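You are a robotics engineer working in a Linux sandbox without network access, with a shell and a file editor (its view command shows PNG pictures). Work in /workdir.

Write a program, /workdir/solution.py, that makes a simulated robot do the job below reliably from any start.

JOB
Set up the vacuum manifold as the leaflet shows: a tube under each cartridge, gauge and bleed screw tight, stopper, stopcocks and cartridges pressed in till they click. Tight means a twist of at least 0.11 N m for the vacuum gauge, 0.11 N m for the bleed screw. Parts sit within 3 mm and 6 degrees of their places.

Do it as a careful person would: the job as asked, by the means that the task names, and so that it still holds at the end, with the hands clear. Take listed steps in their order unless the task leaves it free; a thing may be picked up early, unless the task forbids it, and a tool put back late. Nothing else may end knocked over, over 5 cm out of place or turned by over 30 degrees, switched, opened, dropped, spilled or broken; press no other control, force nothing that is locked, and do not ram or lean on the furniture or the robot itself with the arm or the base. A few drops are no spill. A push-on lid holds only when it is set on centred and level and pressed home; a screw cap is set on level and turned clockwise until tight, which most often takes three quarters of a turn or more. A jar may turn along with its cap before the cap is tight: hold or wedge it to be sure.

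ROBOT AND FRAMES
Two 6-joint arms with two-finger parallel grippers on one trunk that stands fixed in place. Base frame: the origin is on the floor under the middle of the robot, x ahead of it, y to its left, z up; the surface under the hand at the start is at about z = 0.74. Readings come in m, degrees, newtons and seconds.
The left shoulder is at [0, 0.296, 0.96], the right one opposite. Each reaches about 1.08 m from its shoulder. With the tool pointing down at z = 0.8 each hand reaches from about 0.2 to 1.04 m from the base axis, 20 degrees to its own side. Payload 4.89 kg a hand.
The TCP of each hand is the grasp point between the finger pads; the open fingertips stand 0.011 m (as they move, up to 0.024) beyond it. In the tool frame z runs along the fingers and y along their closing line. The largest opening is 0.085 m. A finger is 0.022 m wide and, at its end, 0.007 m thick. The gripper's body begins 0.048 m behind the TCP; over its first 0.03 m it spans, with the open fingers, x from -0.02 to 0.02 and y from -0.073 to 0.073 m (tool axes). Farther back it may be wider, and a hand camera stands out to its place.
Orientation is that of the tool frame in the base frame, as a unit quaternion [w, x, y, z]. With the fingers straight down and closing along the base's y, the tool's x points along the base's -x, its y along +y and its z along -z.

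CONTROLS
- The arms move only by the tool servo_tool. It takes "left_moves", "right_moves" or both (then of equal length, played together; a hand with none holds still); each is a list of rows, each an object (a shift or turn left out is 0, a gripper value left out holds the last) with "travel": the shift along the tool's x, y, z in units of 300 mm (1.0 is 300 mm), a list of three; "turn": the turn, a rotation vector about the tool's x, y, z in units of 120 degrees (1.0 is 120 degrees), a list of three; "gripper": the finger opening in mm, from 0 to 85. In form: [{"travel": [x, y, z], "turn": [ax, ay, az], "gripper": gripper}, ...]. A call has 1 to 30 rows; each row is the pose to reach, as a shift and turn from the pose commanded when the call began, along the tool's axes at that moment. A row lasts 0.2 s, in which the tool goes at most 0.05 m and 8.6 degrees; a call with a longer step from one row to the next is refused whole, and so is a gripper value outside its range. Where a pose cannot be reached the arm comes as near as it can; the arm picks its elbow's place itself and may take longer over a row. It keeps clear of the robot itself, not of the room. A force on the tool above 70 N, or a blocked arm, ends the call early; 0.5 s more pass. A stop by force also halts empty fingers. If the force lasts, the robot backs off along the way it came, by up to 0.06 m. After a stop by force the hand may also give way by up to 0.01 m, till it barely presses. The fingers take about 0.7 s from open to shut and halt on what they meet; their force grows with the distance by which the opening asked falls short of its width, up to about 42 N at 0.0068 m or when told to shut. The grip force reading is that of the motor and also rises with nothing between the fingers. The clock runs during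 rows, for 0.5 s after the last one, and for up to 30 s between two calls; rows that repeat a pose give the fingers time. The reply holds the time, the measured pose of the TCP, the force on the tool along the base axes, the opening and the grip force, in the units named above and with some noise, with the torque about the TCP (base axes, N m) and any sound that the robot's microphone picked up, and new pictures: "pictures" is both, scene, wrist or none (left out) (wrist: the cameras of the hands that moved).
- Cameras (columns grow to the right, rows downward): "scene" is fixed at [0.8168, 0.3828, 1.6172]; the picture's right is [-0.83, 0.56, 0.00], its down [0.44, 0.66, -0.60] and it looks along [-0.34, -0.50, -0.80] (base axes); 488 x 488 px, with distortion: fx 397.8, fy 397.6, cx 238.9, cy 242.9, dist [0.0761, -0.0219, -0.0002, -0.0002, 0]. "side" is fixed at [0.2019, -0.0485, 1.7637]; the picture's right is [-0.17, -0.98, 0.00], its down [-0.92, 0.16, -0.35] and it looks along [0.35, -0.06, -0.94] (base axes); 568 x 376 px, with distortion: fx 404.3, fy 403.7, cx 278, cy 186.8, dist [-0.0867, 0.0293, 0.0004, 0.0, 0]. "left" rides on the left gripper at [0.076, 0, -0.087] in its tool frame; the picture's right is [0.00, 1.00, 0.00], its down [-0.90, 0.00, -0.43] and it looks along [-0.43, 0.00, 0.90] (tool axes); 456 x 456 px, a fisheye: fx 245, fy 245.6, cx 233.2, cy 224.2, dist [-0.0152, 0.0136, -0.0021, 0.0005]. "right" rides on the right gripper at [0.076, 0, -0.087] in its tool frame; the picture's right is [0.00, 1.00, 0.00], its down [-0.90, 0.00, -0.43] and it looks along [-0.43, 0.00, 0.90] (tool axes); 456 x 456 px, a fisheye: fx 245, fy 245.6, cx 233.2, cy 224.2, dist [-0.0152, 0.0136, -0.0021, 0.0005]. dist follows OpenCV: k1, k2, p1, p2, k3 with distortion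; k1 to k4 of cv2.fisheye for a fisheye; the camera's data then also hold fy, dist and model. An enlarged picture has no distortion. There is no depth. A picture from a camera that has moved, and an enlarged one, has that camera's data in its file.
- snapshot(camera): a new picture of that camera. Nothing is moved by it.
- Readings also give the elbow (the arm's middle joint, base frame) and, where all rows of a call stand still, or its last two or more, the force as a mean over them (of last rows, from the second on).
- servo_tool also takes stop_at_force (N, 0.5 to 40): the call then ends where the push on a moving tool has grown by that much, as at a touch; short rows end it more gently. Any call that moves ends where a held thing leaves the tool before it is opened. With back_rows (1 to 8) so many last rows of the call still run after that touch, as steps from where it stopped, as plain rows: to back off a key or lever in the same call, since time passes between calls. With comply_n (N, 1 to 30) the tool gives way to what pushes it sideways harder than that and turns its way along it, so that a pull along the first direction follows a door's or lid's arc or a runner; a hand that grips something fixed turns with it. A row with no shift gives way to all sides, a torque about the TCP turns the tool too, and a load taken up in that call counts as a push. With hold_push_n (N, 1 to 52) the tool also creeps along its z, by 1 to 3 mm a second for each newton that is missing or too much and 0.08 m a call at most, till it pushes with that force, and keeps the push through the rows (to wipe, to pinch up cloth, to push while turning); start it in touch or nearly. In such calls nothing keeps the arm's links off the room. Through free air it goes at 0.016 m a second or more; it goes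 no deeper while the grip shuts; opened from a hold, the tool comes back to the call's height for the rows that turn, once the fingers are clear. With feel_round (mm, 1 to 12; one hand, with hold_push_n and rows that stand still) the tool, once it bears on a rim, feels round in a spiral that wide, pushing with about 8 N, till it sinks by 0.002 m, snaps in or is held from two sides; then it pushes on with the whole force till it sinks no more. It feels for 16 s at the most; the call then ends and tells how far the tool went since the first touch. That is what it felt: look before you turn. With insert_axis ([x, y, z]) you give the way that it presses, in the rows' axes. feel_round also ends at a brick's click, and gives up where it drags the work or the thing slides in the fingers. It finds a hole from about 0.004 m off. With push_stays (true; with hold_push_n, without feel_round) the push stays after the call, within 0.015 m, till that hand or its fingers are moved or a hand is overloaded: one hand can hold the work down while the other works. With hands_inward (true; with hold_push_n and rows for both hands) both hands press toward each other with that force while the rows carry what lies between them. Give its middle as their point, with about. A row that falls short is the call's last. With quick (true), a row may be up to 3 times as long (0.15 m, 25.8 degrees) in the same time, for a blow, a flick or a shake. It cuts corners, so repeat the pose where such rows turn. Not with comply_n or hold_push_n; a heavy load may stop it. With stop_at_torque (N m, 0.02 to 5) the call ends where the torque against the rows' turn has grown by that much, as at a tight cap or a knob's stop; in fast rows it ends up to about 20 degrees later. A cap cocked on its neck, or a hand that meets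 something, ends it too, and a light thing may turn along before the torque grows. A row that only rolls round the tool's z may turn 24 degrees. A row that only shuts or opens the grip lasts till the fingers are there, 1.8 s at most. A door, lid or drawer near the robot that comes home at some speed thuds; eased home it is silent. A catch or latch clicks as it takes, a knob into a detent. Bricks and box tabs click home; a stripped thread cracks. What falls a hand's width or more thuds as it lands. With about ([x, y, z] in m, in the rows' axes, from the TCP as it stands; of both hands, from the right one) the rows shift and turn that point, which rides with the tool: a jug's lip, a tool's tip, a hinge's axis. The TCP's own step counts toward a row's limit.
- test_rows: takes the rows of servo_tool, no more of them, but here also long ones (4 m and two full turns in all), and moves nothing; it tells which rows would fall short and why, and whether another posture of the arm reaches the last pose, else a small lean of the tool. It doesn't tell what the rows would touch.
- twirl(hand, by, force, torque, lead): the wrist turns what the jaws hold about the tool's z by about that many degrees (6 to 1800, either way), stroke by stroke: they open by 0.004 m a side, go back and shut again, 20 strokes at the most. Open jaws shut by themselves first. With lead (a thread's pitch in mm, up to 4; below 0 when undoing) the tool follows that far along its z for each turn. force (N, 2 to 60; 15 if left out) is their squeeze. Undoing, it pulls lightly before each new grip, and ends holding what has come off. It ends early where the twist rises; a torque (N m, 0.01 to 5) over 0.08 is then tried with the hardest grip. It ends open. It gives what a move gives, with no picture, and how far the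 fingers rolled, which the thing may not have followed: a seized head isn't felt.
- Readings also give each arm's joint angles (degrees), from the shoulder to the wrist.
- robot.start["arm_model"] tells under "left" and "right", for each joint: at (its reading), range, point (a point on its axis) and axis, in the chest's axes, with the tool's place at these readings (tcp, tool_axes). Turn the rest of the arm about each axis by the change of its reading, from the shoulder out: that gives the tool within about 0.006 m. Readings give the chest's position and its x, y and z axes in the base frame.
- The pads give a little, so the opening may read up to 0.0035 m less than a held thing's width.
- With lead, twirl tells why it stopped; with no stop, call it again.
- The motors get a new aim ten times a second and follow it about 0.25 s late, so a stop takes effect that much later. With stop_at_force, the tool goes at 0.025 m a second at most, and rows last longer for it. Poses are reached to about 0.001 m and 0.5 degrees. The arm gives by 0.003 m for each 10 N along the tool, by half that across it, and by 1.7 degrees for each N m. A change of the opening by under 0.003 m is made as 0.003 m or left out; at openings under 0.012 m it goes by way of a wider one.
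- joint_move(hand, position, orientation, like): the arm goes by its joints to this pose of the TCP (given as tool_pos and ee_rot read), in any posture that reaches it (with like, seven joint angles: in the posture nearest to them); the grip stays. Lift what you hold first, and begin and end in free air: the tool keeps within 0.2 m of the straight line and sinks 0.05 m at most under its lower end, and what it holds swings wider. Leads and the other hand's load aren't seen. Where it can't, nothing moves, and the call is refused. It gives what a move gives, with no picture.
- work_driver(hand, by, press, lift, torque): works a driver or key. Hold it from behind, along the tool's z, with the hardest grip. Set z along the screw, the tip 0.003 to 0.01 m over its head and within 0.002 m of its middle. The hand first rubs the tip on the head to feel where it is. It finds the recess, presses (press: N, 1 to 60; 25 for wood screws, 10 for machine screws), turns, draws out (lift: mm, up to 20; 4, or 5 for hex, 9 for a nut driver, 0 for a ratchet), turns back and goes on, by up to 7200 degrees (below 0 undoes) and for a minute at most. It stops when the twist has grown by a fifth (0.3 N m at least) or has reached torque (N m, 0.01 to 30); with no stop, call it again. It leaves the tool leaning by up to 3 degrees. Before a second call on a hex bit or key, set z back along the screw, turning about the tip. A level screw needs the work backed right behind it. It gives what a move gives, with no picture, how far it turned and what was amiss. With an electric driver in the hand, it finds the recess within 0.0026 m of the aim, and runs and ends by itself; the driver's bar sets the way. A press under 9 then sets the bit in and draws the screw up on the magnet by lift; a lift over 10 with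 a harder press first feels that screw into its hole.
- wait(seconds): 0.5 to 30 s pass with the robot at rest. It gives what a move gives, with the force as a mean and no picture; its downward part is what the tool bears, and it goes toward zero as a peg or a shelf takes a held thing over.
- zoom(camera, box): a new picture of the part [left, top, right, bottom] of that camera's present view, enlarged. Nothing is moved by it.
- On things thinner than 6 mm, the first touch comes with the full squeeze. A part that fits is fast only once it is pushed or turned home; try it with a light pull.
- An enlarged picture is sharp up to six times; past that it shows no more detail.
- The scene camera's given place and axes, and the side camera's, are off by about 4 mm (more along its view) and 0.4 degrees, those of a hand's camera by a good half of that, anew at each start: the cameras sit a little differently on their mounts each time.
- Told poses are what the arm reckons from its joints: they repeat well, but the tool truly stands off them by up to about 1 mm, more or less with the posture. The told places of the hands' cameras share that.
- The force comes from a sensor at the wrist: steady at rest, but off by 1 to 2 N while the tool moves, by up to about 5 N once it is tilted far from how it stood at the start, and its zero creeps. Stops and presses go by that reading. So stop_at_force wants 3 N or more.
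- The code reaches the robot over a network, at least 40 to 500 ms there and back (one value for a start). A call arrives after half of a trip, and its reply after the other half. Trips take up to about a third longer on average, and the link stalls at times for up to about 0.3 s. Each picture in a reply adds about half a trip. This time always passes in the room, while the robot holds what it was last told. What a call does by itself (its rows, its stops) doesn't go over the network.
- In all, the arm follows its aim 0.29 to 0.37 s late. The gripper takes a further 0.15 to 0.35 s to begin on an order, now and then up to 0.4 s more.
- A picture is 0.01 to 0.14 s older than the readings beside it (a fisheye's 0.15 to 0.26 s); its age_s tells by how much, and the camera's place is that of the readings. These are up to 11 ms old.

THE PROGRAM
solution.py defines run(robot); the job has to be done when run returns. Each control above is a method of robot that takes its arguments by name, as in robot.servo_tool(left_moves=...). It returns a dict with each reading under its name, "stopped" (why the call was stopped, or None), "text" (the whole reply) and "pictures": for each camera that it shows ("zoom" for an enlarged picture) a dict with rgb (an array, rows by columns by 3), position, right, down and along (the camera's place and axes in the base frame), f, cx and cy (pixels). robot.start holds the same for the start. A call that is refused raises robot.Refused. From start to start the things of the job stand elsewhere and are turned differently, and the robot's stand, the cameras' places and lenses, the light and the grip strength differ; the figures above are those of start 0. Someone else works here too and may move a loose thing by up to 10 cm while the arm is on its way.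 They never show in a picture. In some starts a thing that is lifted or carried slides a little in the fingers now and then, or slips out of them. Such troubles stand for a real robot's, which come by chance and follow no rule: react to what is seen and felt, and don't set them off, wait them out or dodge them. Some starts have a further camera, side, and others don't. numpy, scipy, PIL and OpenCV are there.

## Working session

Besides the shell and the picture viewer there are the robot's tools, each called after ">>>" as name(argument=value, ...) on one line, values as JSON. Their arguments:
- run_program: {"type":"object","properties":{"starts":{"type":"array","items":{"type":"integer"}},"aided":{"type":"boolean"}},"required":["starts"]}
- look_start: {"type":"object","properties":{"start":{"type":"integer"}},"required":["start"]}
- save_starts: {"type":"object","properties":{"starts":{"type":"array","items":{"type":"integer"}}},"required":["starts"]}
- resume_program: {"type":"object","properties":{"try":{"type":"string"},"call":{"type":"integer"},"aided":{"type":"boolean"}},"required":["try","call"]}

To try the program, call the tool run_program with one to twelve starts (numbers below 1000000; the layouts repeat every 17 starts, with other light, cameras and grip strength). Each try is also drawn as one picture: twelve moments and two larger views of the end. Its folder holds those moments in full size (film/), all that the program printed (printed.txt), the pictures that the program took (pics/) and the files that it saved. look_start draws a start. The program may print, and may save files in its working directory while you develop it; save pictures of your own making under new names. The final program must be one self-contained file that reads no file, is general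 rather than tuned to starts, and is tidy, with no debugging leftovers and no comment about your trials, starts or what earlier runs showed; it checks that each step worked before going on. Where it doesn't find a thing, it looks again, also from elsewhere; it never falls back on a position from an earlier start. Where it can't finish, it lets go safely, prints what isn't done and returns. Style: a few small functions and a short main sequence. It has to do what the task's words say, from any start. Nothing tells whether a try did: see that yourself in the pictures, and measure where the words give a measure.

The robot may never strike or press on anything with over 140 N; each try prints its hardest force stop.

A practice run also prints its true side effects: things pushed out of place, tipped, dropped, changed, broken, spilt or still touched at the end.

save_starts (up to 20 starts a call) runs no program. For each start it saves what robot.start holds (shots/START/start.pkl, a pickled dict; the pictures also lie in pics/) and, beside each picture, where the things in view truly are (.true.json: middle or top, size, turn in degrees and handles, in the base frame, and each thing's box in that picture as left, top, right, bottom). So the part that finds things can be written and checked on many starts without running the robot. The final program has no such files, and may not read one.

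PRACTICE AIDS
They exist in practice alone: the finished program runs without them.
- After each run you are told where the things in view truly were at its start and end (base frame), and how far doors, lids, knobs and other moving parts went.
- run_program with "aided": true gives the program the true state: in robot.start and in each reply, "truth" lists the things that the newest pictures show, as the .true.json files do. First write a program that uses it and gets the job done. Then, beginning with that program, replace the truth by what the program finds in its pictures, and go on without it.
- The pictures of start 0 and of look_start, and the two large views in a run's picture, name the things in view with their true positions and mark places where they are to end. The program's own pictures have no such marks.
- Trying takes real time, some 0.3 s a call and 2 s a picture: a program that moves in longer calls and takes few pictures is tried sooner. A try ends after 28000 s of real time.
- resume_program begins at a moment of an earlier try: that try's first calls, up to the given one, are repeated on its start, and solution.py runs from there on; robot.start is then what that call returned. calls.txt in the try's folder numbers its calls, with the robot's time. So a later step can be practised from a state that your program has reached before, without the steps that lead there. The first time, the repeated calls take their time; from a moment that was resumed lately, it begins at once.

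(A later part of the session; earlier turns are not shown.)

View /workdir/v/a.png

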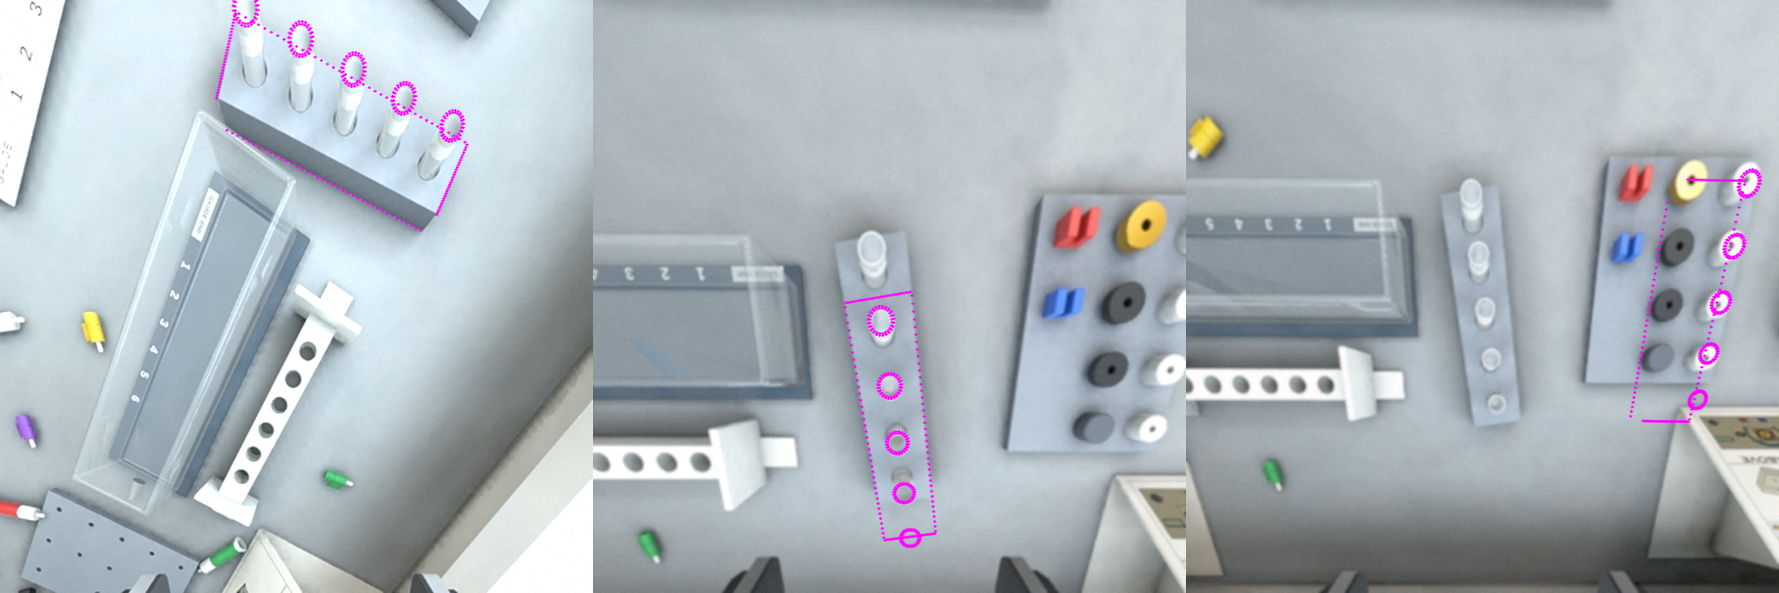

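```bash
cd /workdir && wc -l src/*.py
```

```text
  164 src/a_geom.py
  225 src/b_arm.py
  172 src/c_see.py
  184 src/d_models.py
  115 src/e_find.py
  182 src/f_bench.py
  143 src/g_plan.py
  337 src/h_work.py
   44 src/z_main.py
 1566 total
```

```bash
cd /workdir && cat src/a_geom.py src/b_arm.py
```

```text
"""Sets up the vacuum manifold: rack, tubes, lid, gauge, bleed screw, stopper, stopcocks, cartridges.

Lengths are in mm, angles in degrees, poses are 4 x 4 matrices in the base frame. Everything is
found with the hand cameras. A part that lies on its side is picked up by one hand and passed to
the other, which takes it from its top end and puts it in.
"""
import functools
import itertools
from collections import namedtuple

import cv2
import numpy as np
from scipy import fft, ndimage
from scipy.spatial.transform import Rotation

X, Y, Z = np.eye(3)
inv = np.linalg.inv
norm = np.linalg.norm


class Trouble(Exception):
    """A step did not work."""


# ---------------------------------------------------------------- poses and solids

def pose(rotation=np.eye(3), position=(0, 0, 0)):
    result = np.eye(4)
    result[:3, :3], result[:3, 3] = rotation, position
    return result


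def shift(x=0, y=0, z=0):
    return pose(position=(x, y, z))


def turn(axis, degrees):
    return pose(Rotation.from_rotvec(np.multiply(axis, degrees), degrees=True).as_matrix())


def flat(x, y, z, yaw):
    return shift(x, y, z) @ turn(Z, yaw)


def yaw_of(frame):
    return np.degrees(np.arctan2(frame[1, 0], frame[0, 0]))


def spin_of(frame):
    return Rotation.from_matrix(frame[:3, :3]).as_rotvec(degrees=True)


def angle_between(a, b):
    return np.degrees(np.arccos(np.clip((np.sum(a[:3, :3] * b[:3, :3]) - 1) / 2, -1, 1)))


def apply(frame, points):
    return np.asarray(points, float) @ np.swapaxes(frame[..., :3, :3], -1, -2) + frame[..., None, :3, 3]


def spot(frame, x=0, y=0, z=0):
    return frame[:3, :3] @ (x, y, z) + frame[:3, 3]


def unit(vectors):
    return vectors / np.maximum(norm(vectors, axis=-1, keepdims=True), 1e-9)


def tilt_of(frame):
    return np.degrees(np.arccos(np.clip(frame[2, 2], -1, 1)))


def apart(a, b):
    return norm(a[:3, 3] - b[:3, 3])


def between(a, b, share):
    """The pose this share of the way from a to b."""
    change = inv(a) @ b
    return a @ shift(*change[:3, 3] * share) @ turn(spin_of(change), share)


def frame_along(z, x_hint, position=(0, 0, 0)):
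    """The pose with this z axis whose x axis is nearest to the hint."""
    z = unit(np.asarray(z, float))
    y = unit(np.cross(z, np.add(x_hint, (1e-6, 2e-6, 0))))
    return pose(np.column_stack([np.cross(y, z), y, z]), position)


DOWN = turn(Y, 180)


class Solid:
    """A box, or a cylinder along its z, given by its middle and half sizes."""

    def __init__(self, frame, half, is_round=False):
        self.frame, self.half, self.is_round = frame, np.array(half, float), is_round

    def at(self, frame):
        return Solid(frame @ self.frame, self.half, self.is_round)

    def points(self):
        return apply(self.frame, surface(tuple(self.half), self.is_round))

    def distance(self, points):
        local = np.abs((points - self.frame[:3, 3]) @ self.frame[:3, :3])
        if self.is_round:
            over = np.stack([np.hypot(local[..., 0], local[..., 1]), local[..., 2]], -1) - self.half[1:]
        else:
            over = local - self.half
        return norm(np.maximum(over, 0), axis=-1) + np.minimum(over.max(-1), 0)

    def hides(self, points, eye):
        """Which of the points lie behind the solid, seen from the eye."""
        start, way = (points - self.frame[:3, 3]) @ self.frame[:3, :3], (eye - points) @ self.frame[:3, :3] + 1e-9
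        half = self.half - 0.25
        enter, leave = np.sort([(-half - start) / way, (half - start) / way], axis=0)
        if self.is_round:
            square, cross, radial = ((a[:, :2] * b[:, :2]).sum(1) for a, b in ((way, way), (start, way), (start, start)))
            root = np.sqrt(np.maximum(cross ** 2 - square * (radial - half[0] ** 2), 0))
            enter[:, 0], leave[:, 0] = (-cross - root) / square, (-cross + root) / square
        return np.maximum(enter.max(1), 1.5 / norm(way, axis=1)) < np.minimum(leave.min(1), 1)


@functools.cache
def surface(half, is_round):
    """Points spread over a cylinder's side or along a box's edges."""
    x, y, z = (np.linspace(-h, h, int(np.clip(h // 5, 1, 4)) * 2 + 1) for h in half)
    if is_round:
        ring = np.radians(np.arange(0, 360, 30))
        return np.array([(half[0] * np.cos(a), half[0] * np.sin(a), h) for a in ring for h in z])
    return np.array([p for p in itertools.product(x, y, z) if np.isclose(np.abs(p), half).sum() > 1])


def box(x, y, z):
    spans = np.array([x, y, z], float)
    return Solid(shift(*spans.mean(1)), np.abs(spans[:, 1] - spans[:, 0]) / 2)


def cylinder(radius, low, high, x=0):
    return Solid(shift(x, 0, (low + high) / 2), (radius, radius, (high - low) / 2), True)


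def placed(solids, frame):
    return [solid.at(frame) for solid in solids]


def skin(solids):
    return np.vstack([solid.points for solid in solids])


def clearance(points, solids, radii=0, reach=70):
    """The least distance from points (or balls) to the solids, up to reach."""
    points = np.asarray(points)
    cloud = points.reshape(-1, 3)
    low, high = cloud.min(0), cloud.max(0)
    least = reach
    for solid in solids:
        if solid.distance((low + high) / 2) - norm(high - low) / 2 - np.max(radii) < least:
            least = min(least, (solid.distance(points) - radii).min())
    return least


# ---------------------------------------------------------------- the arms

UPPER_ARM, FOREARM, SIDESTEP, WRIST, TOOL = 425, 392, 134, 100, 242
JOINT_RANGE = np.array([(-110, 110), (-60, 100), (14, 148), (-40, 235), (22, 158), (-170, 170)])
CAMERA = shift(76, 0, -87) @ turn(Y, -25.5) @ turn(Z, 90)


def fingertip(gap):
    """How far the fingertips stand beyond the TCP at this opening."""
    return np.sqrt(57.15 ** 2 - (gap / 2 - 5.5) ** 2) - 32.9


@functools.cache
def gripper(gap):
    """The gripper's solids in the tool frame; the two pads come first."""
    tip, y = fingertip(gap), gap / 2
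    fingers = [((-11, 11), (y, y + 6.8), (tip - 37, tip)),
               ((-8, 8), (y + 6.8, y + 13), (tip - 37, tip - 6)),
               ((-20, 20), (y + 1, y + 16), (tip - 62, tip - 37)),
               ((-14, 14), (y + 16, y / 2 + 45), (-58, tip - 44)),
               ((-20, 20), (0, 66 + gap / 12), (-97, -58))]
    return ([box(x, np.multiply(side, ys), z) for x, ys, z in fingers for side in (1, -1)]
            + [box((-20, 20), (-25, 25), (-58, -46)), cylinder(40, -200, -97),
               box((-55, -31), (-20, 20), (-116, -78)), box((36, 97), (-17, 17), (-120, -83))])


def gripper_room(tool, gap, solids):
    """The clearance of the empty gripper at this pose."""
    parts = gripper(round(gap, 1))
    near = [solid for solid in solids if solid.half.max() < 40 and solid.distance(tool[:3, 3]) < 70]
    least = clearance(apply(tool, skin(parts)), solids)
    return min(least, clearance(apply(inv(tool), skin(near)), parts)) if near and least > 0 else least


class Chain:
    """The kinematics of one arm, elbow up. side is 1 for the right arm and -1 for the left."""

    def __init__(self, side, base):
        self.side, self.base = side, np.array(base, float)

    def joints(self, tool):
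        """The joint angles for a tool pose; out of range where it is too near or too far."""
        axis = tool[:3, 2]
        wrist = tool[:3, 3] - TOOL * axis - self.base
        radius = max(np.hypot(wrist[0], wrist[1]), SIDESTEP)
        swing = np.arctan2(wrist[1], wrist[0]) - self.side * np.arcsin(SIDESTEP / radius)
        out = np.array([np.cos(swing), np.sin(swing), 0])
        lean = np.arctan2(axis @ out, axis[2]) - np.pi / 2
        link = np.sin(lean) * out + np.cos(lean) * Z
        ahead, up = (wrist - WRIST * link) @ out, (wrist - WRIST * link)[2]
        cosine = (ahead ** 2 + up ** 2 - UPPER_ARM ** 2 - FOREARM ** 2) / (2 * UPPER_ARM * FOREARM)
        elbow = np.arccos(np.clip(cosine, -1, 1)) * (radius > SIDESTEP + 60)
        lift = np.arctan2(ahead, up) - np.arctan2(FOREARM * np.sin(elbow), UPPER_ARM + FOREARM * cosine)
        return np.degrees([
            self.side * swing, lift, elbow, (lift + elbow - lean + np.pi) % (2 * np.pi) - np.pi / 2,
            np.arccos(np.clip(self.side * axis @ np.cross(Z, out), -1, 1)),
            np.arctan2(self.side * tool[:3, 1] @ link, -tool[:3, 0] @ link)])

    def reaches(self, tool):
        angles = self.joints(tool)
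        return bool(np.all((angles > JOINT_RANGE[:, 0]) & (angles < JOINT_RANGE[:, 1])))

    def shape(self, angles):
        """The tool pose at these joint angles, and the arm as balls (middles and radii)."""
        swing, lift, elbow, pitch, bend, roll = np.radians(angles)
        out = np.array([np.cos(swing), self.side * np.sin(swing), 0])
        inward = self.side * np.cross(Z, out)
        lean = lift + elbow - pitch + np.pi / 2
        upper, fore, link, square = (np.sin(a) * out + np.cos(a) * Z
                                     for a in (lift, lift + elbow, lean, lean + np.pi / 2))
        axis = np.cos(bend) * inward + np.sin(bend) * square
        x = -np.cos(roll) * link - self.side * np.sin(roll) * np.cross(axis, link)
        knee = self.base + UPPER_ARM * upper
        end = knee + FOREARM * fore
        wrist = end + SIDESTEP * inward + WRIST * link
        rods = [(self.base + 138 * inward, knee + 138 * inward, 6, 60),
                (knee + 25 * inward, knee + 150 * inward, 3, 60),
                (knee + 7 * inward, end + 7 * inward, 8, 42),
                (end - 13 * inward, end + 127 * inward, 4, 42),
                (end + SIDESTEP * inward - 15 * link, wrist + 10 * link, 3, 42),
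                (wrist - 20 * axis, wrist + 60 * axis, 3, 42)]
        middles = np.vstack([np.linspace(a, b, count) for a, b, count, _ in rods])
        radii = np.concatenate([np.full(count, radius) for _, _, count, radius in rods])
        return pose(np.column_stack([x, np.cross(axis, x), axis]), wrist + TOOL * axis), middles, radii


class Hand:
    """One arm with its gripper and camera. What slips from it is noted in lost."""

    def __init__(self, robot, name, lost):
        self.robot, self.name, self.lost, self.heard = robot, name, lost, ""
        base = np.add(robot.start["chest position"], robot.start["arm_model"][name]["point"][0]) * 1000
        self.chain = Chain(1 if name == "right" else -1, base)
        self.lens = robot.start["pictures"][name]
        self.eye = CAMERA[:3, 3]
        self.park = shift(400, -340 * self.chain.side, 1100) @ DOWN
        self.thing = self.grasp = self.held = self.tries = self.other = None
        self.read(robot.start)
        self.aim = self.tool

    @property
    def load(self):
        return placed(self.thing.solids, self.held) if self.thing else []

    def read(self, reply):
        w, x, y, z = reply[self.name + "_ee_rot"]
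        self.tool = pose(Rotation.from_quat([x, y, z, w]).as_matrix(),
                         np.multiply(reply[self.name + "_tool_pos"], 1000))
        self.gap = reply[self.name + "_finger_gap"] * 1000
        self.force = np.array(reply[self.name + "_contact_force"])  # DEV
        self.torque = np.array(reply[self.name + "_torque"])  # DEV

    def call(self, control, **arguments):
        try:
            reply = getattr(self.robot, control)(**arguments)
        except self.robot.Refused as refusal:
            raise Trouble(f"a call for the {self.name} arm was refused: {refusal}") from refusal
        self.read(reply)
        self.other.read(reply)
        self.aim, self.heard = self.tool, self.heard + reply["text"]
        trace(self, control, arguments, reply)  # DEV
        for hand in (self, self.other):
            if hand.thing and hand.gap < 0.3:
                thing, hand.thing = hand.thing, None
                self.lost[thing] = hand.tool @ hand.held
                raise Trouble(f"the {thing.name} slipped from the fingers")
        return reply

    def servo(self, tools, gap=None, **options):
        """Sends the tool through these poses, one a row. Rows count from the aim, the pose last commanded."""
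        rows = [{"travel": (step[:3, 3] / 300).tolist(), "turn": (spin_of(step) / 120).tolist()}
                | ({} if gap is None else {"gripper": float(np.clip(gap, 0, 85))}) for step in inv(self.aim) @ tools]
        reply = self.call("servo_tool", **{self.name + "_moves": rows}, **options)
        if not reply["stopped"] and "hold_push_n" not in options and apart(tools[-1], self.tool) < 5:
            self.aim = between(tools[-1], self.tool, 0.2)
        return reply

    def line(self, goal, step=25, rest=2, **options):
        """Moves straight to the goal and rests there for some rows."""
        count = int(min(30 - rest, max(apart(self.aim, goal) / step, angle_between(self.aim, goal) / 7) + 1))
        return self.servo([between(self.aim, goal, (k + 1) / count) for k in range(count)] + [goal] * rest, **options)

    def stay(self, rows, **options):
        return self.servo([self.aim] * rows, **options)

    def press(self, force, **options):
        """Pushes straight down with this force."""
        return self.stay(8, hold_push_n=force, insert_axis=(-self.aim[2, :3]).tolist(), **options)

    def grip(self, gap):
        self.stay(2, gap=gap)
        return self.gap

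    def body(self, tool):
        """The arm's links, its gripper and its load as solids, with the tool at this pose."""
        _, middles, radii = self.chain.shape(self.chain.joints(tool))
        links = [Solid(shift(*middle), (radius + 15,) * 3, True) for middle, radius in zip(middles, radii)]
        return links + placed(gripper(round(self.gap)) + self.load, tool)

    def arm_fits(self, tool, solids):
        """Whether the arm reaches this pose with its links well clear of the solids."""
        if not self.chain.reaches(tool):
            return False
        _, middles, radii = self.chain.shape(self.chain.joints(tool))
        return clearance(middles, solids, radii) > 12

    def room_along(self, path, solids, gap=None):
        """The least clearance of the arm, gripper and load over a list of joint angles."""
        tools, middles, radii = map(np.array, zip(*map(self.chain.shape, path)))
        points = apply(tools, skin(gripper(round(self.gap if gap is None else gap)) + self.load))
        own = norm(points[:, ::7, None] - middles[:, None, :17], axis=-1) - radii[:, None, :17]
        return min(clearance(points, solids), clearance(middles, solids, radii), own.min() - 10)

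    def route(self, goal, solids):
        """Joint angles in short steps that lead to the goal clear of the solids, or None."""
        start, end = self.chain.joints(self.aim), self.chain.joints(goal)
        at_start, at_end = self.room_along([start], solids), self.room_along([end], solids)
        needed = min(20, at_start - 1, at_end - 1)
        for stops in self.detours(goal) if at_end > 0 else ():
            if all(map(self.chain.reaches, stops)):
                corners = [start, *map(self.chain.joints, stops), end]
                path = np.vstack([self.steps(a, b) for a, b in zip(corners, corners[1:])])
                if self.room_along(path, solids) >= needed:
                    return path
        return None

    def detours(self, goal):
        yield []
        top = max(self.tool[2, 3], goal[2, 3])
        for height in (top, top + 50, top + 110):
            over = [shift(z=height - end[2, 3]) @ end for end in (self.tool, goal)]
            yield from ([over[0]], [over[1]], over)
        chance = np.random.default_rng(0)
        for _ in range(150):
            yield [shift(*chance.uniform((-150, -100, 0), (30, 100, 200))) @ end for end in (self.tool, goal)]

    def steps(self, start, end):
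        tools = [self.chain.shape(angles)[0] for angles in np.linspace(start, end, 9)]
        count = 8 * max(max(norm(a[:3, 3] - b[:3, 3]) / 44, angle_between(a, b) / 7.6)
                        for a, b in zip(tools, tools[1:]))
        return np.linspace(start, end, int(count) + 2)[1:]

    def travel(self, goal, solids, gap=None):
        """Moves through free air to the goal, round the solids and the other arm."""
        path = self.route(goal, solids + self.other.body(self.other.tool)) if self.chain.reaches(goal) else None
        if path is None:
            raise Trouble(f"the {self.name} arm has no free way")
        tools = [self.chain.shape(angles)[0] for angles in path] + [goal] * 2
        for piece in np.array_split(tools, -(-len(tools) // 24)):
            if self.servo(piece, gap)["stopped"]:
                raise Trouble(f"the {self.name} arm was stopped on its way")
        if norm(self.tool[:3, 3] - goal[:3, 3]) > 10:
            raise Trouble(f"the {self.name} arm fell short")

    def look(self, point, width):
        """An enlarged picture that spans about this width around a point."""
        local = spot(inv(self.tool @ CAMERA), *point)
        off_axis = np.arctan2(norm(local[:2]), local[2])
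        middle = (self.lens["cx"], self.lens["cy"]) + self.lens["f"] * off_axis * unit(local[:2])
        half = max(38, self.lens["f"] * np.arctan(width / 2 / norm(local)))
        middle = np.clip(middle, half, np.array(self.lens["rgb"].shape[1::-1]) - half)
        corners = [int(round(v)) for v in (*(middle - half), *(middle + half))]
        return View(self.robot.zoom(camera=self.name, box=corners)["pictures"]["zoom"], self, norm(local))
```

```bash
cd /workdir && cat src/h_work.py
```

```text
# ---------------------------------------------------------------- measuring from close by

def glance(hand, thing, frame):
    width = thing.length + 50 if isinstance(thing, Part) else 150
    return [hand.look(spot(frame, *point), width) for point in thing.glances]


def look_twice(hand, thing, frame, solids):
    """Pictures of a thing from where the hand is and, for a small part, from beside that too."""
    views = glance(hand, thing, frame)
    for aside in ((0, 50), (0, -50), (0, 30), (0, -30), (-40, 0), (30, 0)) if isinstance(thing, Part) else ():
        second = hand.aim @ shift(*aside, -15)
        if hand.arm_fits(second, solids) and gripper_room(second, hand.gap, solids) > 8:
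            hand.line(second)
            return views + glance(hand, thing, frame)
    return views


def measure(bench, hand, thing):
    """Measures a loose thing from close by. If it is not there, it is forgotten."""
    frame = bench.at[thing]
    views = look_twice(hand, thing, frame, bench.solids())
    hiders = bench.hiders(other for other in (PLATE, STAND, RACK, LID) if isinstance(thing, Part))
    if isinstance(thing, Fixture):
        tries = [(frame, UPRIGHT, 0.05), (frame, ANY_WAY, 0)] if tilt_of(frame) > 0.1 else [(frame, UPRIGHT, 0)]
    elif thing in TUBES and tilt_of(frame) < 10:
        tries = [(frame, (3, 3, 1, 1, 1, 0), 0)]
    else:
        lowest = apply(frame, skin(thing.solids))[:, 2].min()
        _, fresh = sight_part(views[0], thing, views[0].on_level(views[0].project(middle_of(thing, frame)), lowest)[0])
        tries = [(guess, slack, bonus) for guess in (frame, fresh) if guess is not None
                 for slack, bonus in ((ANY_WAY, 0), (UPRIGHT, 0.03))]
    fits = [(*fit(views, thing, guess, slack, hiders=hiders, axes=shift(*middle_of(thing, guess))), bonus)
            for guess, slack, bonus in tries]
    frame, score, _ = max(fits, key=lambda item: item[1] + item[2])
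    note('measure', thing.name, ' '.join('%.2f' % s for _, s, _ in fits), brief(frame), 'was', brief(bench.at[thing]))  # DEV
    show(views, thing, frame)  # DEV
    if score < thing.sure:
        bench.forget(thing)
        raise Trouble(f"the {thing.name} is not where it was")
    bench.at[thing] = frame


def measure_held(bench, hand):
    """Measures how the thing sits between the fingers. It may have slid down or swung about the pads."""
    thing, frame = hand.thing, hand.tool @ hand.held
    views = glance(hand, thing, frame)
    axes = hand.tool @ shift(z=fingertip(hand.gap) - 8)
    spin = np.abs(hand.held[:3, 2]) * (10 if thing in STOPCOCKS and hand.grasp.use == "seat" else 0)
    sideways = 0.1 if isinstance(thing, Part) else 1
    best, score = fit(views, thing, frame, (sideways, 0.3, 3, *spin + (0.5, 0.3, 0.5)), (2.5, 1.5, 0.8, 0.5), axes=axes)
    note('held', thing.name, float(score), delta(axes, frame, best), 'gap', float(hand.gap))  # DEV
    for drop in (0, 5, 10):
        slid, rival = fit(views, thing, shift(z=-drop) @ frame, (sideways, 0.3, 4, *spin + (1, 12, 1)), axes=axes)
        if rival > score + 0.1:
            best, score = slid, rival
            note('  slid', drop, float(score), delta(axes, frame, best))  # DEV
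    show(views, thing, best)  # DEV
    hand.held = inv(hand.tool) @ best


def measure_carrier(bench, hand, carrier):
    """Measures the tank, rack or lid from where the hand is, and finds it anew if it has been moved."""
    frame = bench.at[carrier]
    views = glance(hand, carrier, frame)
    hiders = placed(hand.load, hand.tool) + bench.hiders(thing for thing in bench.seated if isinstance(thing, Part))
    frame, score = fit(views, carrier, frame, UPRIGHT, (6, 4, 2.5, 1.5, 0.8, 0.5), hiders)
    note('carrier', carrier.name, float(score), brief(frame), delta(frame, bench.at[carrier], frame))  # DEV
    show(views, carrier, frame)  # DEV
    if score < carrier.sure:
        find_fixtures(bench, [LID if carrier is LID else TANK], frame[:3, 3], near=True)
        raise Trouble(f"the {carrier.name} is not where it was")
    bench.update(carrier, frame)


# ---------------------------------------------------------------- taking, passing and laying down

def close_on(bench, hand, thing, frame, grasp):
    """Brings the open fingers round a thing and shuts them."""
    goal = frame @ grasp.pose
    hand.line(goal @ shift(z=-HOVER), gap=grasp.opening)
    hand.line(goal @ shift(z=-8), step=5, rest=0, stop_at_force=8)
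    if apart(hand.tool, goal) < 11:
        hand.line(goal, step=2, stop_at_force=6)
    if apart(hand.tool, goal) < 2.5 and max(grasp.width - 4, 0.3) < hand.grip(0) < grasp.width + 2.5:
        hand.thing, hand.grasp, hand.held, hand.tries = thing, grasp, inv(hand.tool) @ frame, 0
        return
    bench.misses.append(goal)
    hand.grip(grasp.opening)
    hand.line(goal @ shift(z=-HOVER))
    raise Trouble(f"the fingers did not close on the {thing.name}")


def let_go(hand, back=55):
    hand.thing = None
    hand.grip(hand.grasp.opening)
    hand.line(hand.aim @ shift(z=-back), step=12)


def take(bench, thing):
    """Finds a thing, measures it from where the fingers set out and grips it. Gives the hand."""
    if thing not in bench.at:
        find(bench, thing)
    looker = looked = None
    for _ in range(6):
        hand, grasp = choose_grasp(bench, thing)
        if not hand:
            looker, hand = None, bench.face(middle_of(thing, bench.at[thing]), -Z, 170 if isinstance(thing, Part) else 230)
            if hand:
                measure(bench, hand, thing)
            continue
        hover = bench.at[thing] @ grasp.pose @ shift(z=-HOVER)
        if hand is looker and apart(hover, looked) < 15 and angle_between(hover, looked) < 20:
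            close_on(bench, hand, thing, bench.at[thing], grasp)
            del bench.at[thing]
            bench.in_stand = [tube for tube in bench.in_stand if tube is not thing]
            return hand
        bench.go(hand, hover, grasp.opening + 10)
        measure(bench, hand, thing)
        looker, looked = hand, hover
    raise Trouble(f"no grasp reaches the {thing.name}")


def lift(hand):
    hand.line(shift(z=45 if hand.thing in TUBES else 14) @ hand.aim, step=6, rest=0)
    hand.line(hand.aim @ shift(z=-HOVER), step=15)


def hand_over(bench, giver):
    """Passes a part to the other hand, which takes it from its top end. Gives that hand."""
    part, taker = giver.thing, giver.other
    measure_held(bench, giver)
    plan = meeting(bench, giver, part, giver.held, giver.grasp.width, 0.1)
    if not plan:
        set_down(bench, giver)
        raise Trouble(f"the {part.name} can't be passed as it is held")
    grasp, frame = plan
    bench.go(giver, frame @ inv(giver.held))
    measure_held(bench, giver)
    frame = giver.tool @ giver.held
    taker.travel(frame @ grasp.pose @ shift(z=-max(HOVER, part.length - 15)), bench.solids(), grasp.opening + 10)
    fingers = placed(gripper(round(giver.gap)), giver.tool)
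    views = look_twice(taker, part, frame, bench.solids() + fingers)
    guesses = [frame @ shift(z=along) @ turn(Z, spin) for along in (0, -3, 3) for spin in (0, -12, 12)[:3 if part.fin else 1]]
    frame, score = max((fit(views, part, guess, (3, 3, 3, 2, 2, 12 * bool(part.fin)), hiders=fingers,
                            axes=guess @ shift(*part.middle)) for guess in guesses), key=lambda item: item[1])
    note('offered', part.name, float(score), delta(frame, giver.tool @ giver.held, frame))  # DEV
    show(views, part, frame)  # DEV
    if score < part.sure - 0.1:
        raise Trouble(f"the {part.name} is not seen in the other hand")
    close_on(bench, taker, part, frame, grasp)
    let_go(giver)
    return taker


def set_down(bench, hand):
    """Lays what the hand holds on a free part of the table."""
    thing, solids = hand.thing, bench.solids()
    now, points = hand.tool @ hand.held, skin(thing.solids)
    lying = isinstance(thing, Part) and abs(now[2, 2]) < 0.9
    axis = now[:3, 2] * (1, 1, 0) if lying else Z * (1 if isinstance(thing, Fixture) else now[2, 2])
    level = frame_along(axis, now[:3, 0]) @ shift(*-thing.middle)
    level = shift(z=TABLE - apply(level, points)[:, 2].min()) @ level
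    places = [bench.at[PLATE][:3, 3] * (1, 1, 0) + (x, y, 0) for x in range(-250, 150, 40) for y in range(0, 500, 40)]
    places.sort(key=lambda place: norm(place[:2] - hand.tool[:2, 3]))
    for margin, place, yaw in itertools.product((45, 20, 8), places, (0, 45, -45, 90, -90, 135, -135)):
        frame = shift(*place) @ turn(Z, yaw) @ level
        goal = frame @ inv(hand.held)
        if (clearance(apply(frame, points), solids[1:]) > margin and hand.arm_fits(goal, solids)
                and gripper_room(goal, hand.grasp.opening, solids[1:]) > margin / 2):
            bench.go(hand, shift(z=40) @ goal)
            hand.line(shift(z=-3) @ goal, step=2, stop_at_force=4)
            bench.at[thing] = frame
            return let_go(hand)
    raise Trouble(f"there is no room to lay the {thing.name} down")


# ---------------------------------------------------------------- seating

def carry_to_seat(bench, hand):
    """Carries a thing over its seat and measures both. Gives the tool's pose with the thing seated."""
    thing, carrier, up = hand.thing, hand.thing.seat.carrier, shift(z=hand.thing.seat.rise)
    goal = placement(bench, hand, thing, hand.held, hand.grasp.opening)
    if goal is None:
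        set_down(bench, hand)
        raise Trouble(f"the {thing.name} can't be seated as it is held")
    yaw = inv(bench.seat_of(thing)) @ goal @ hand.held
    if carrier is TANK:
        eye = spot(inv(bench.at[TANK]) @ up @ goal @ CAMERA)
        bench.go(hand, shift(*bench.at[TANK][:3, 1] * ((-76 if thing is RACK else -160) - eye[1]) + 15 * Z) @ up @ goal)
        measure_carrier(bench, hand, carrier)
        hand.line(up @ bench.seat_of(thing) @ yaw @ inv(hand.held))
    else:
        bench.go(hand, up @ goal)
        measure_carrier(bench, hand, carrier)
    measure_held(bench, hand)
    goal = bench.seat_of(thing) @ yaw @ inv(hand.held)
    hand.line(shift(z=-7) @ up @ goal)
    return goal


def nearest_seat(bench, thing, frame):
    seats = [bench.seat_of(thing) @ turn(Z, yaw) for yaw in thing.seat.yaws]
    return min(seats, key=lambda seat: angle_between(seat, frame))


def goal_in_place(bench, hand):
    """The tool's pose with its part seated if that already stands in its hole, else None."""
    frame = hand.tool @ hand.held
    seat = nearest_seat(bench, hand.thing, frame)
    aside, above = norm((frame - seat)[:2, 3]), (frame - seat)[2, 3]
    if isinstance(hand.thing, Part) and aside < 4 and abs(above) < 7 and tilt_of(frame) < 10:
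        return shift(*(frame - seat)[:2, 3]) @ seat @ inv(hand.held)
    return None


def height_over(hand, goal):
    return hand.tool[2, 3] - goal[2, 3]


def lower(hand, goal, enough):
    """Lowers a thing till it touches, which has to be no higher than this over its seat."""
    if height_over(hand, goal) > 30:
        hand.line(shift(z=8) @ goal, step=5, rest=0, stop_at_force=6)
    if height_over(hand, goal) < 30:
        hand.line(shift(z=-5) @ goal, step=1.5, stop_at_force=5)
    note('touch', hand.thing.name, float(height_over(hand, goal)))  # DEV
    if hand.thing in FITTINGS and enough < height_over(hand, goal) < 13:
        hand.press(10, feel_round=4)
        note('felt', hand.thing.name, float(height_over(hand, goal)), delta(goal, goal, hand.tool))  # DEV
    if height_over(hand, goal) > enough:
        hand.line(shift(z=hand.thing.seat.rise - height_over(hand, goal)) @ hand.aim, step=8)
        raise Trouble(f"the {hand.thing.name} caught on its way in")


def release(bench, hand, goal):
    bench.at[hand.thing] = goal @ hand.held
    let_go(hand)


def check_seated(bench, hand, thing):
    """Looks how a thing sits after the hand has let it go."""
    views = glance(hand, thing, bench.at[thing])
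    slack = (4, 4, 2, 2, 2, 4) if isinstance(thing, Fixture) else (1, 1, 1, 0.5, 0.5, 10)
    frame, score = fit(views, thing, bench.at[thing], slack)
    seat = nearest_seat(bench, thing, frame)
    note('seated', thing.name, float(score), delta(seat, seat, frame))  # DEV
    show(views, thing, frame)  # DEV
    bench.at[thing] = frame
    if score < thing.sure - 0.1 or apart(frame, seat) > 7 or angle_between(frame, seat) > 4:
        raise Trouble(f"the {thing.name} does not sit right")


def set_in(bench, hand, goal):
    """Stands a tube in its hole."""
    lower(hand, goal, 4)
    release(bench, hand, goal)


def lay_in(bench, hand, goal):
    """Lays the rack into the tank or the lid onto it, and presses it down."""
    thing = hand.thing
    lower(hand, goal, 4)
    hand.press(35 if thing is LID else 8)
    release(bench, hand, goal)
    check_seated(bench, hand, thing)
    frame = bench.at[thing]
    bench.at[thing] = flat(*frame[:3, 3], yaw_of(frame) + 180 * (frame[:3, 0] @ bench.at[TANK][:3, 0] < 0))


def screw_in(bench, hand, goal):
    """Sets a thread into its boss and turns it till it is tight."""
    part = hand.thing
    lower(hand, goal, 6.5)
    frame, height, hand.thing = hand.tool @ hand.held, height_over(hand, goal), None
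    bench.at[part] = frame
    if tilt_of(hand.tool) < 175:
        hand.grip(hand.grasp.opening)
        hand.line(frame_along(-Z, hand.tool[:3, 0], spot(frame @ part.tops[0].pose)), step=5, stop_at_force=6)
    start = hand.tool
    replies = (hand.call("twirl", hand=hand.name, by=1440, force=25, torque=TIGHT, lead=1.5) for _ in range(2))
    tight = any("rose to the torque" in reply["text"] for reply in replies)
    height += height_over(hand, start)
    note('twirled', part.name, tight, float(height))  # DEV
    let_go(hand)
    if not tight or height > 2.5:
        raise Trouble(f"the {part.name} is not tight")


def press_top(hand, part, frame):
    """Presses a part down with the shut fingertips."""
    touch = frame_along(-Z, hand.tool[:3, 0], spot(frame, z=part.length + fingertip(0)))
    hand.line(shift(z=12) @ touch, gap=0)
    hand.line(shift(z=-5) @ touch, step=1.5, stop_at_force=5)
    height = height_over(hand, touch)
    if abs(height) < 4:
        hand.press(40)
    note('pressed top', part.name, float(height), "snap" in hand.heard)  # DEV
    hand.line(shift(z=30) @ touch, step=10)
    if abs(height) >= 4:
        raise Trouble(f"the {part.name} did not click")


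def click_in(bench, hand, goal):
    """Feeds a stem into its port and presses till it clicks: by the grip or, if that slides, on its top."""
    part, hand.heard = hand.thing, ""
    lower(hand, goal, 5)
    for force in (18, 26):
        if "snap" not in hand.heard:
            hand.press(force)
            note('pressed', part.name, force, float(height_over(hand, goal)), "snap" in hand.heard)  # DEV
    release(bench, hand, goal)
    if "snap" not in hand.heard:
        press_top(hand, part, bench.at[part])
    if part.fin:
        check_seated(bench, hand, part)


def install(bench, thing, fasten):
    """Gets one thing from wherever it is into its seat, or to where it can be taken better."""
    hand, goal = next((hand for hand in bench.hands if hand.thing), None), None
    if not hand:
        hand = take(bench, thing)
        goal = goal_in_place(bench, hand)
        if goal is None:
            lift(hand)
    hand.tries += 1
    if goal is None:
        if hand.grasp.use == "shift" or hand.tries > 3:
            set_down(bench, hand)
            return
        hand = hand_over(bench, hand) if hand.grasp.use == "pass" else hand
        goal = carry_to_seat(bench, hand)
    fasten(bench, hand, goal)
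    bench.seated.append(thing)
    if isinstance(thing, Part):
        bench.at[thing] = bench.seat_of(thing)
```

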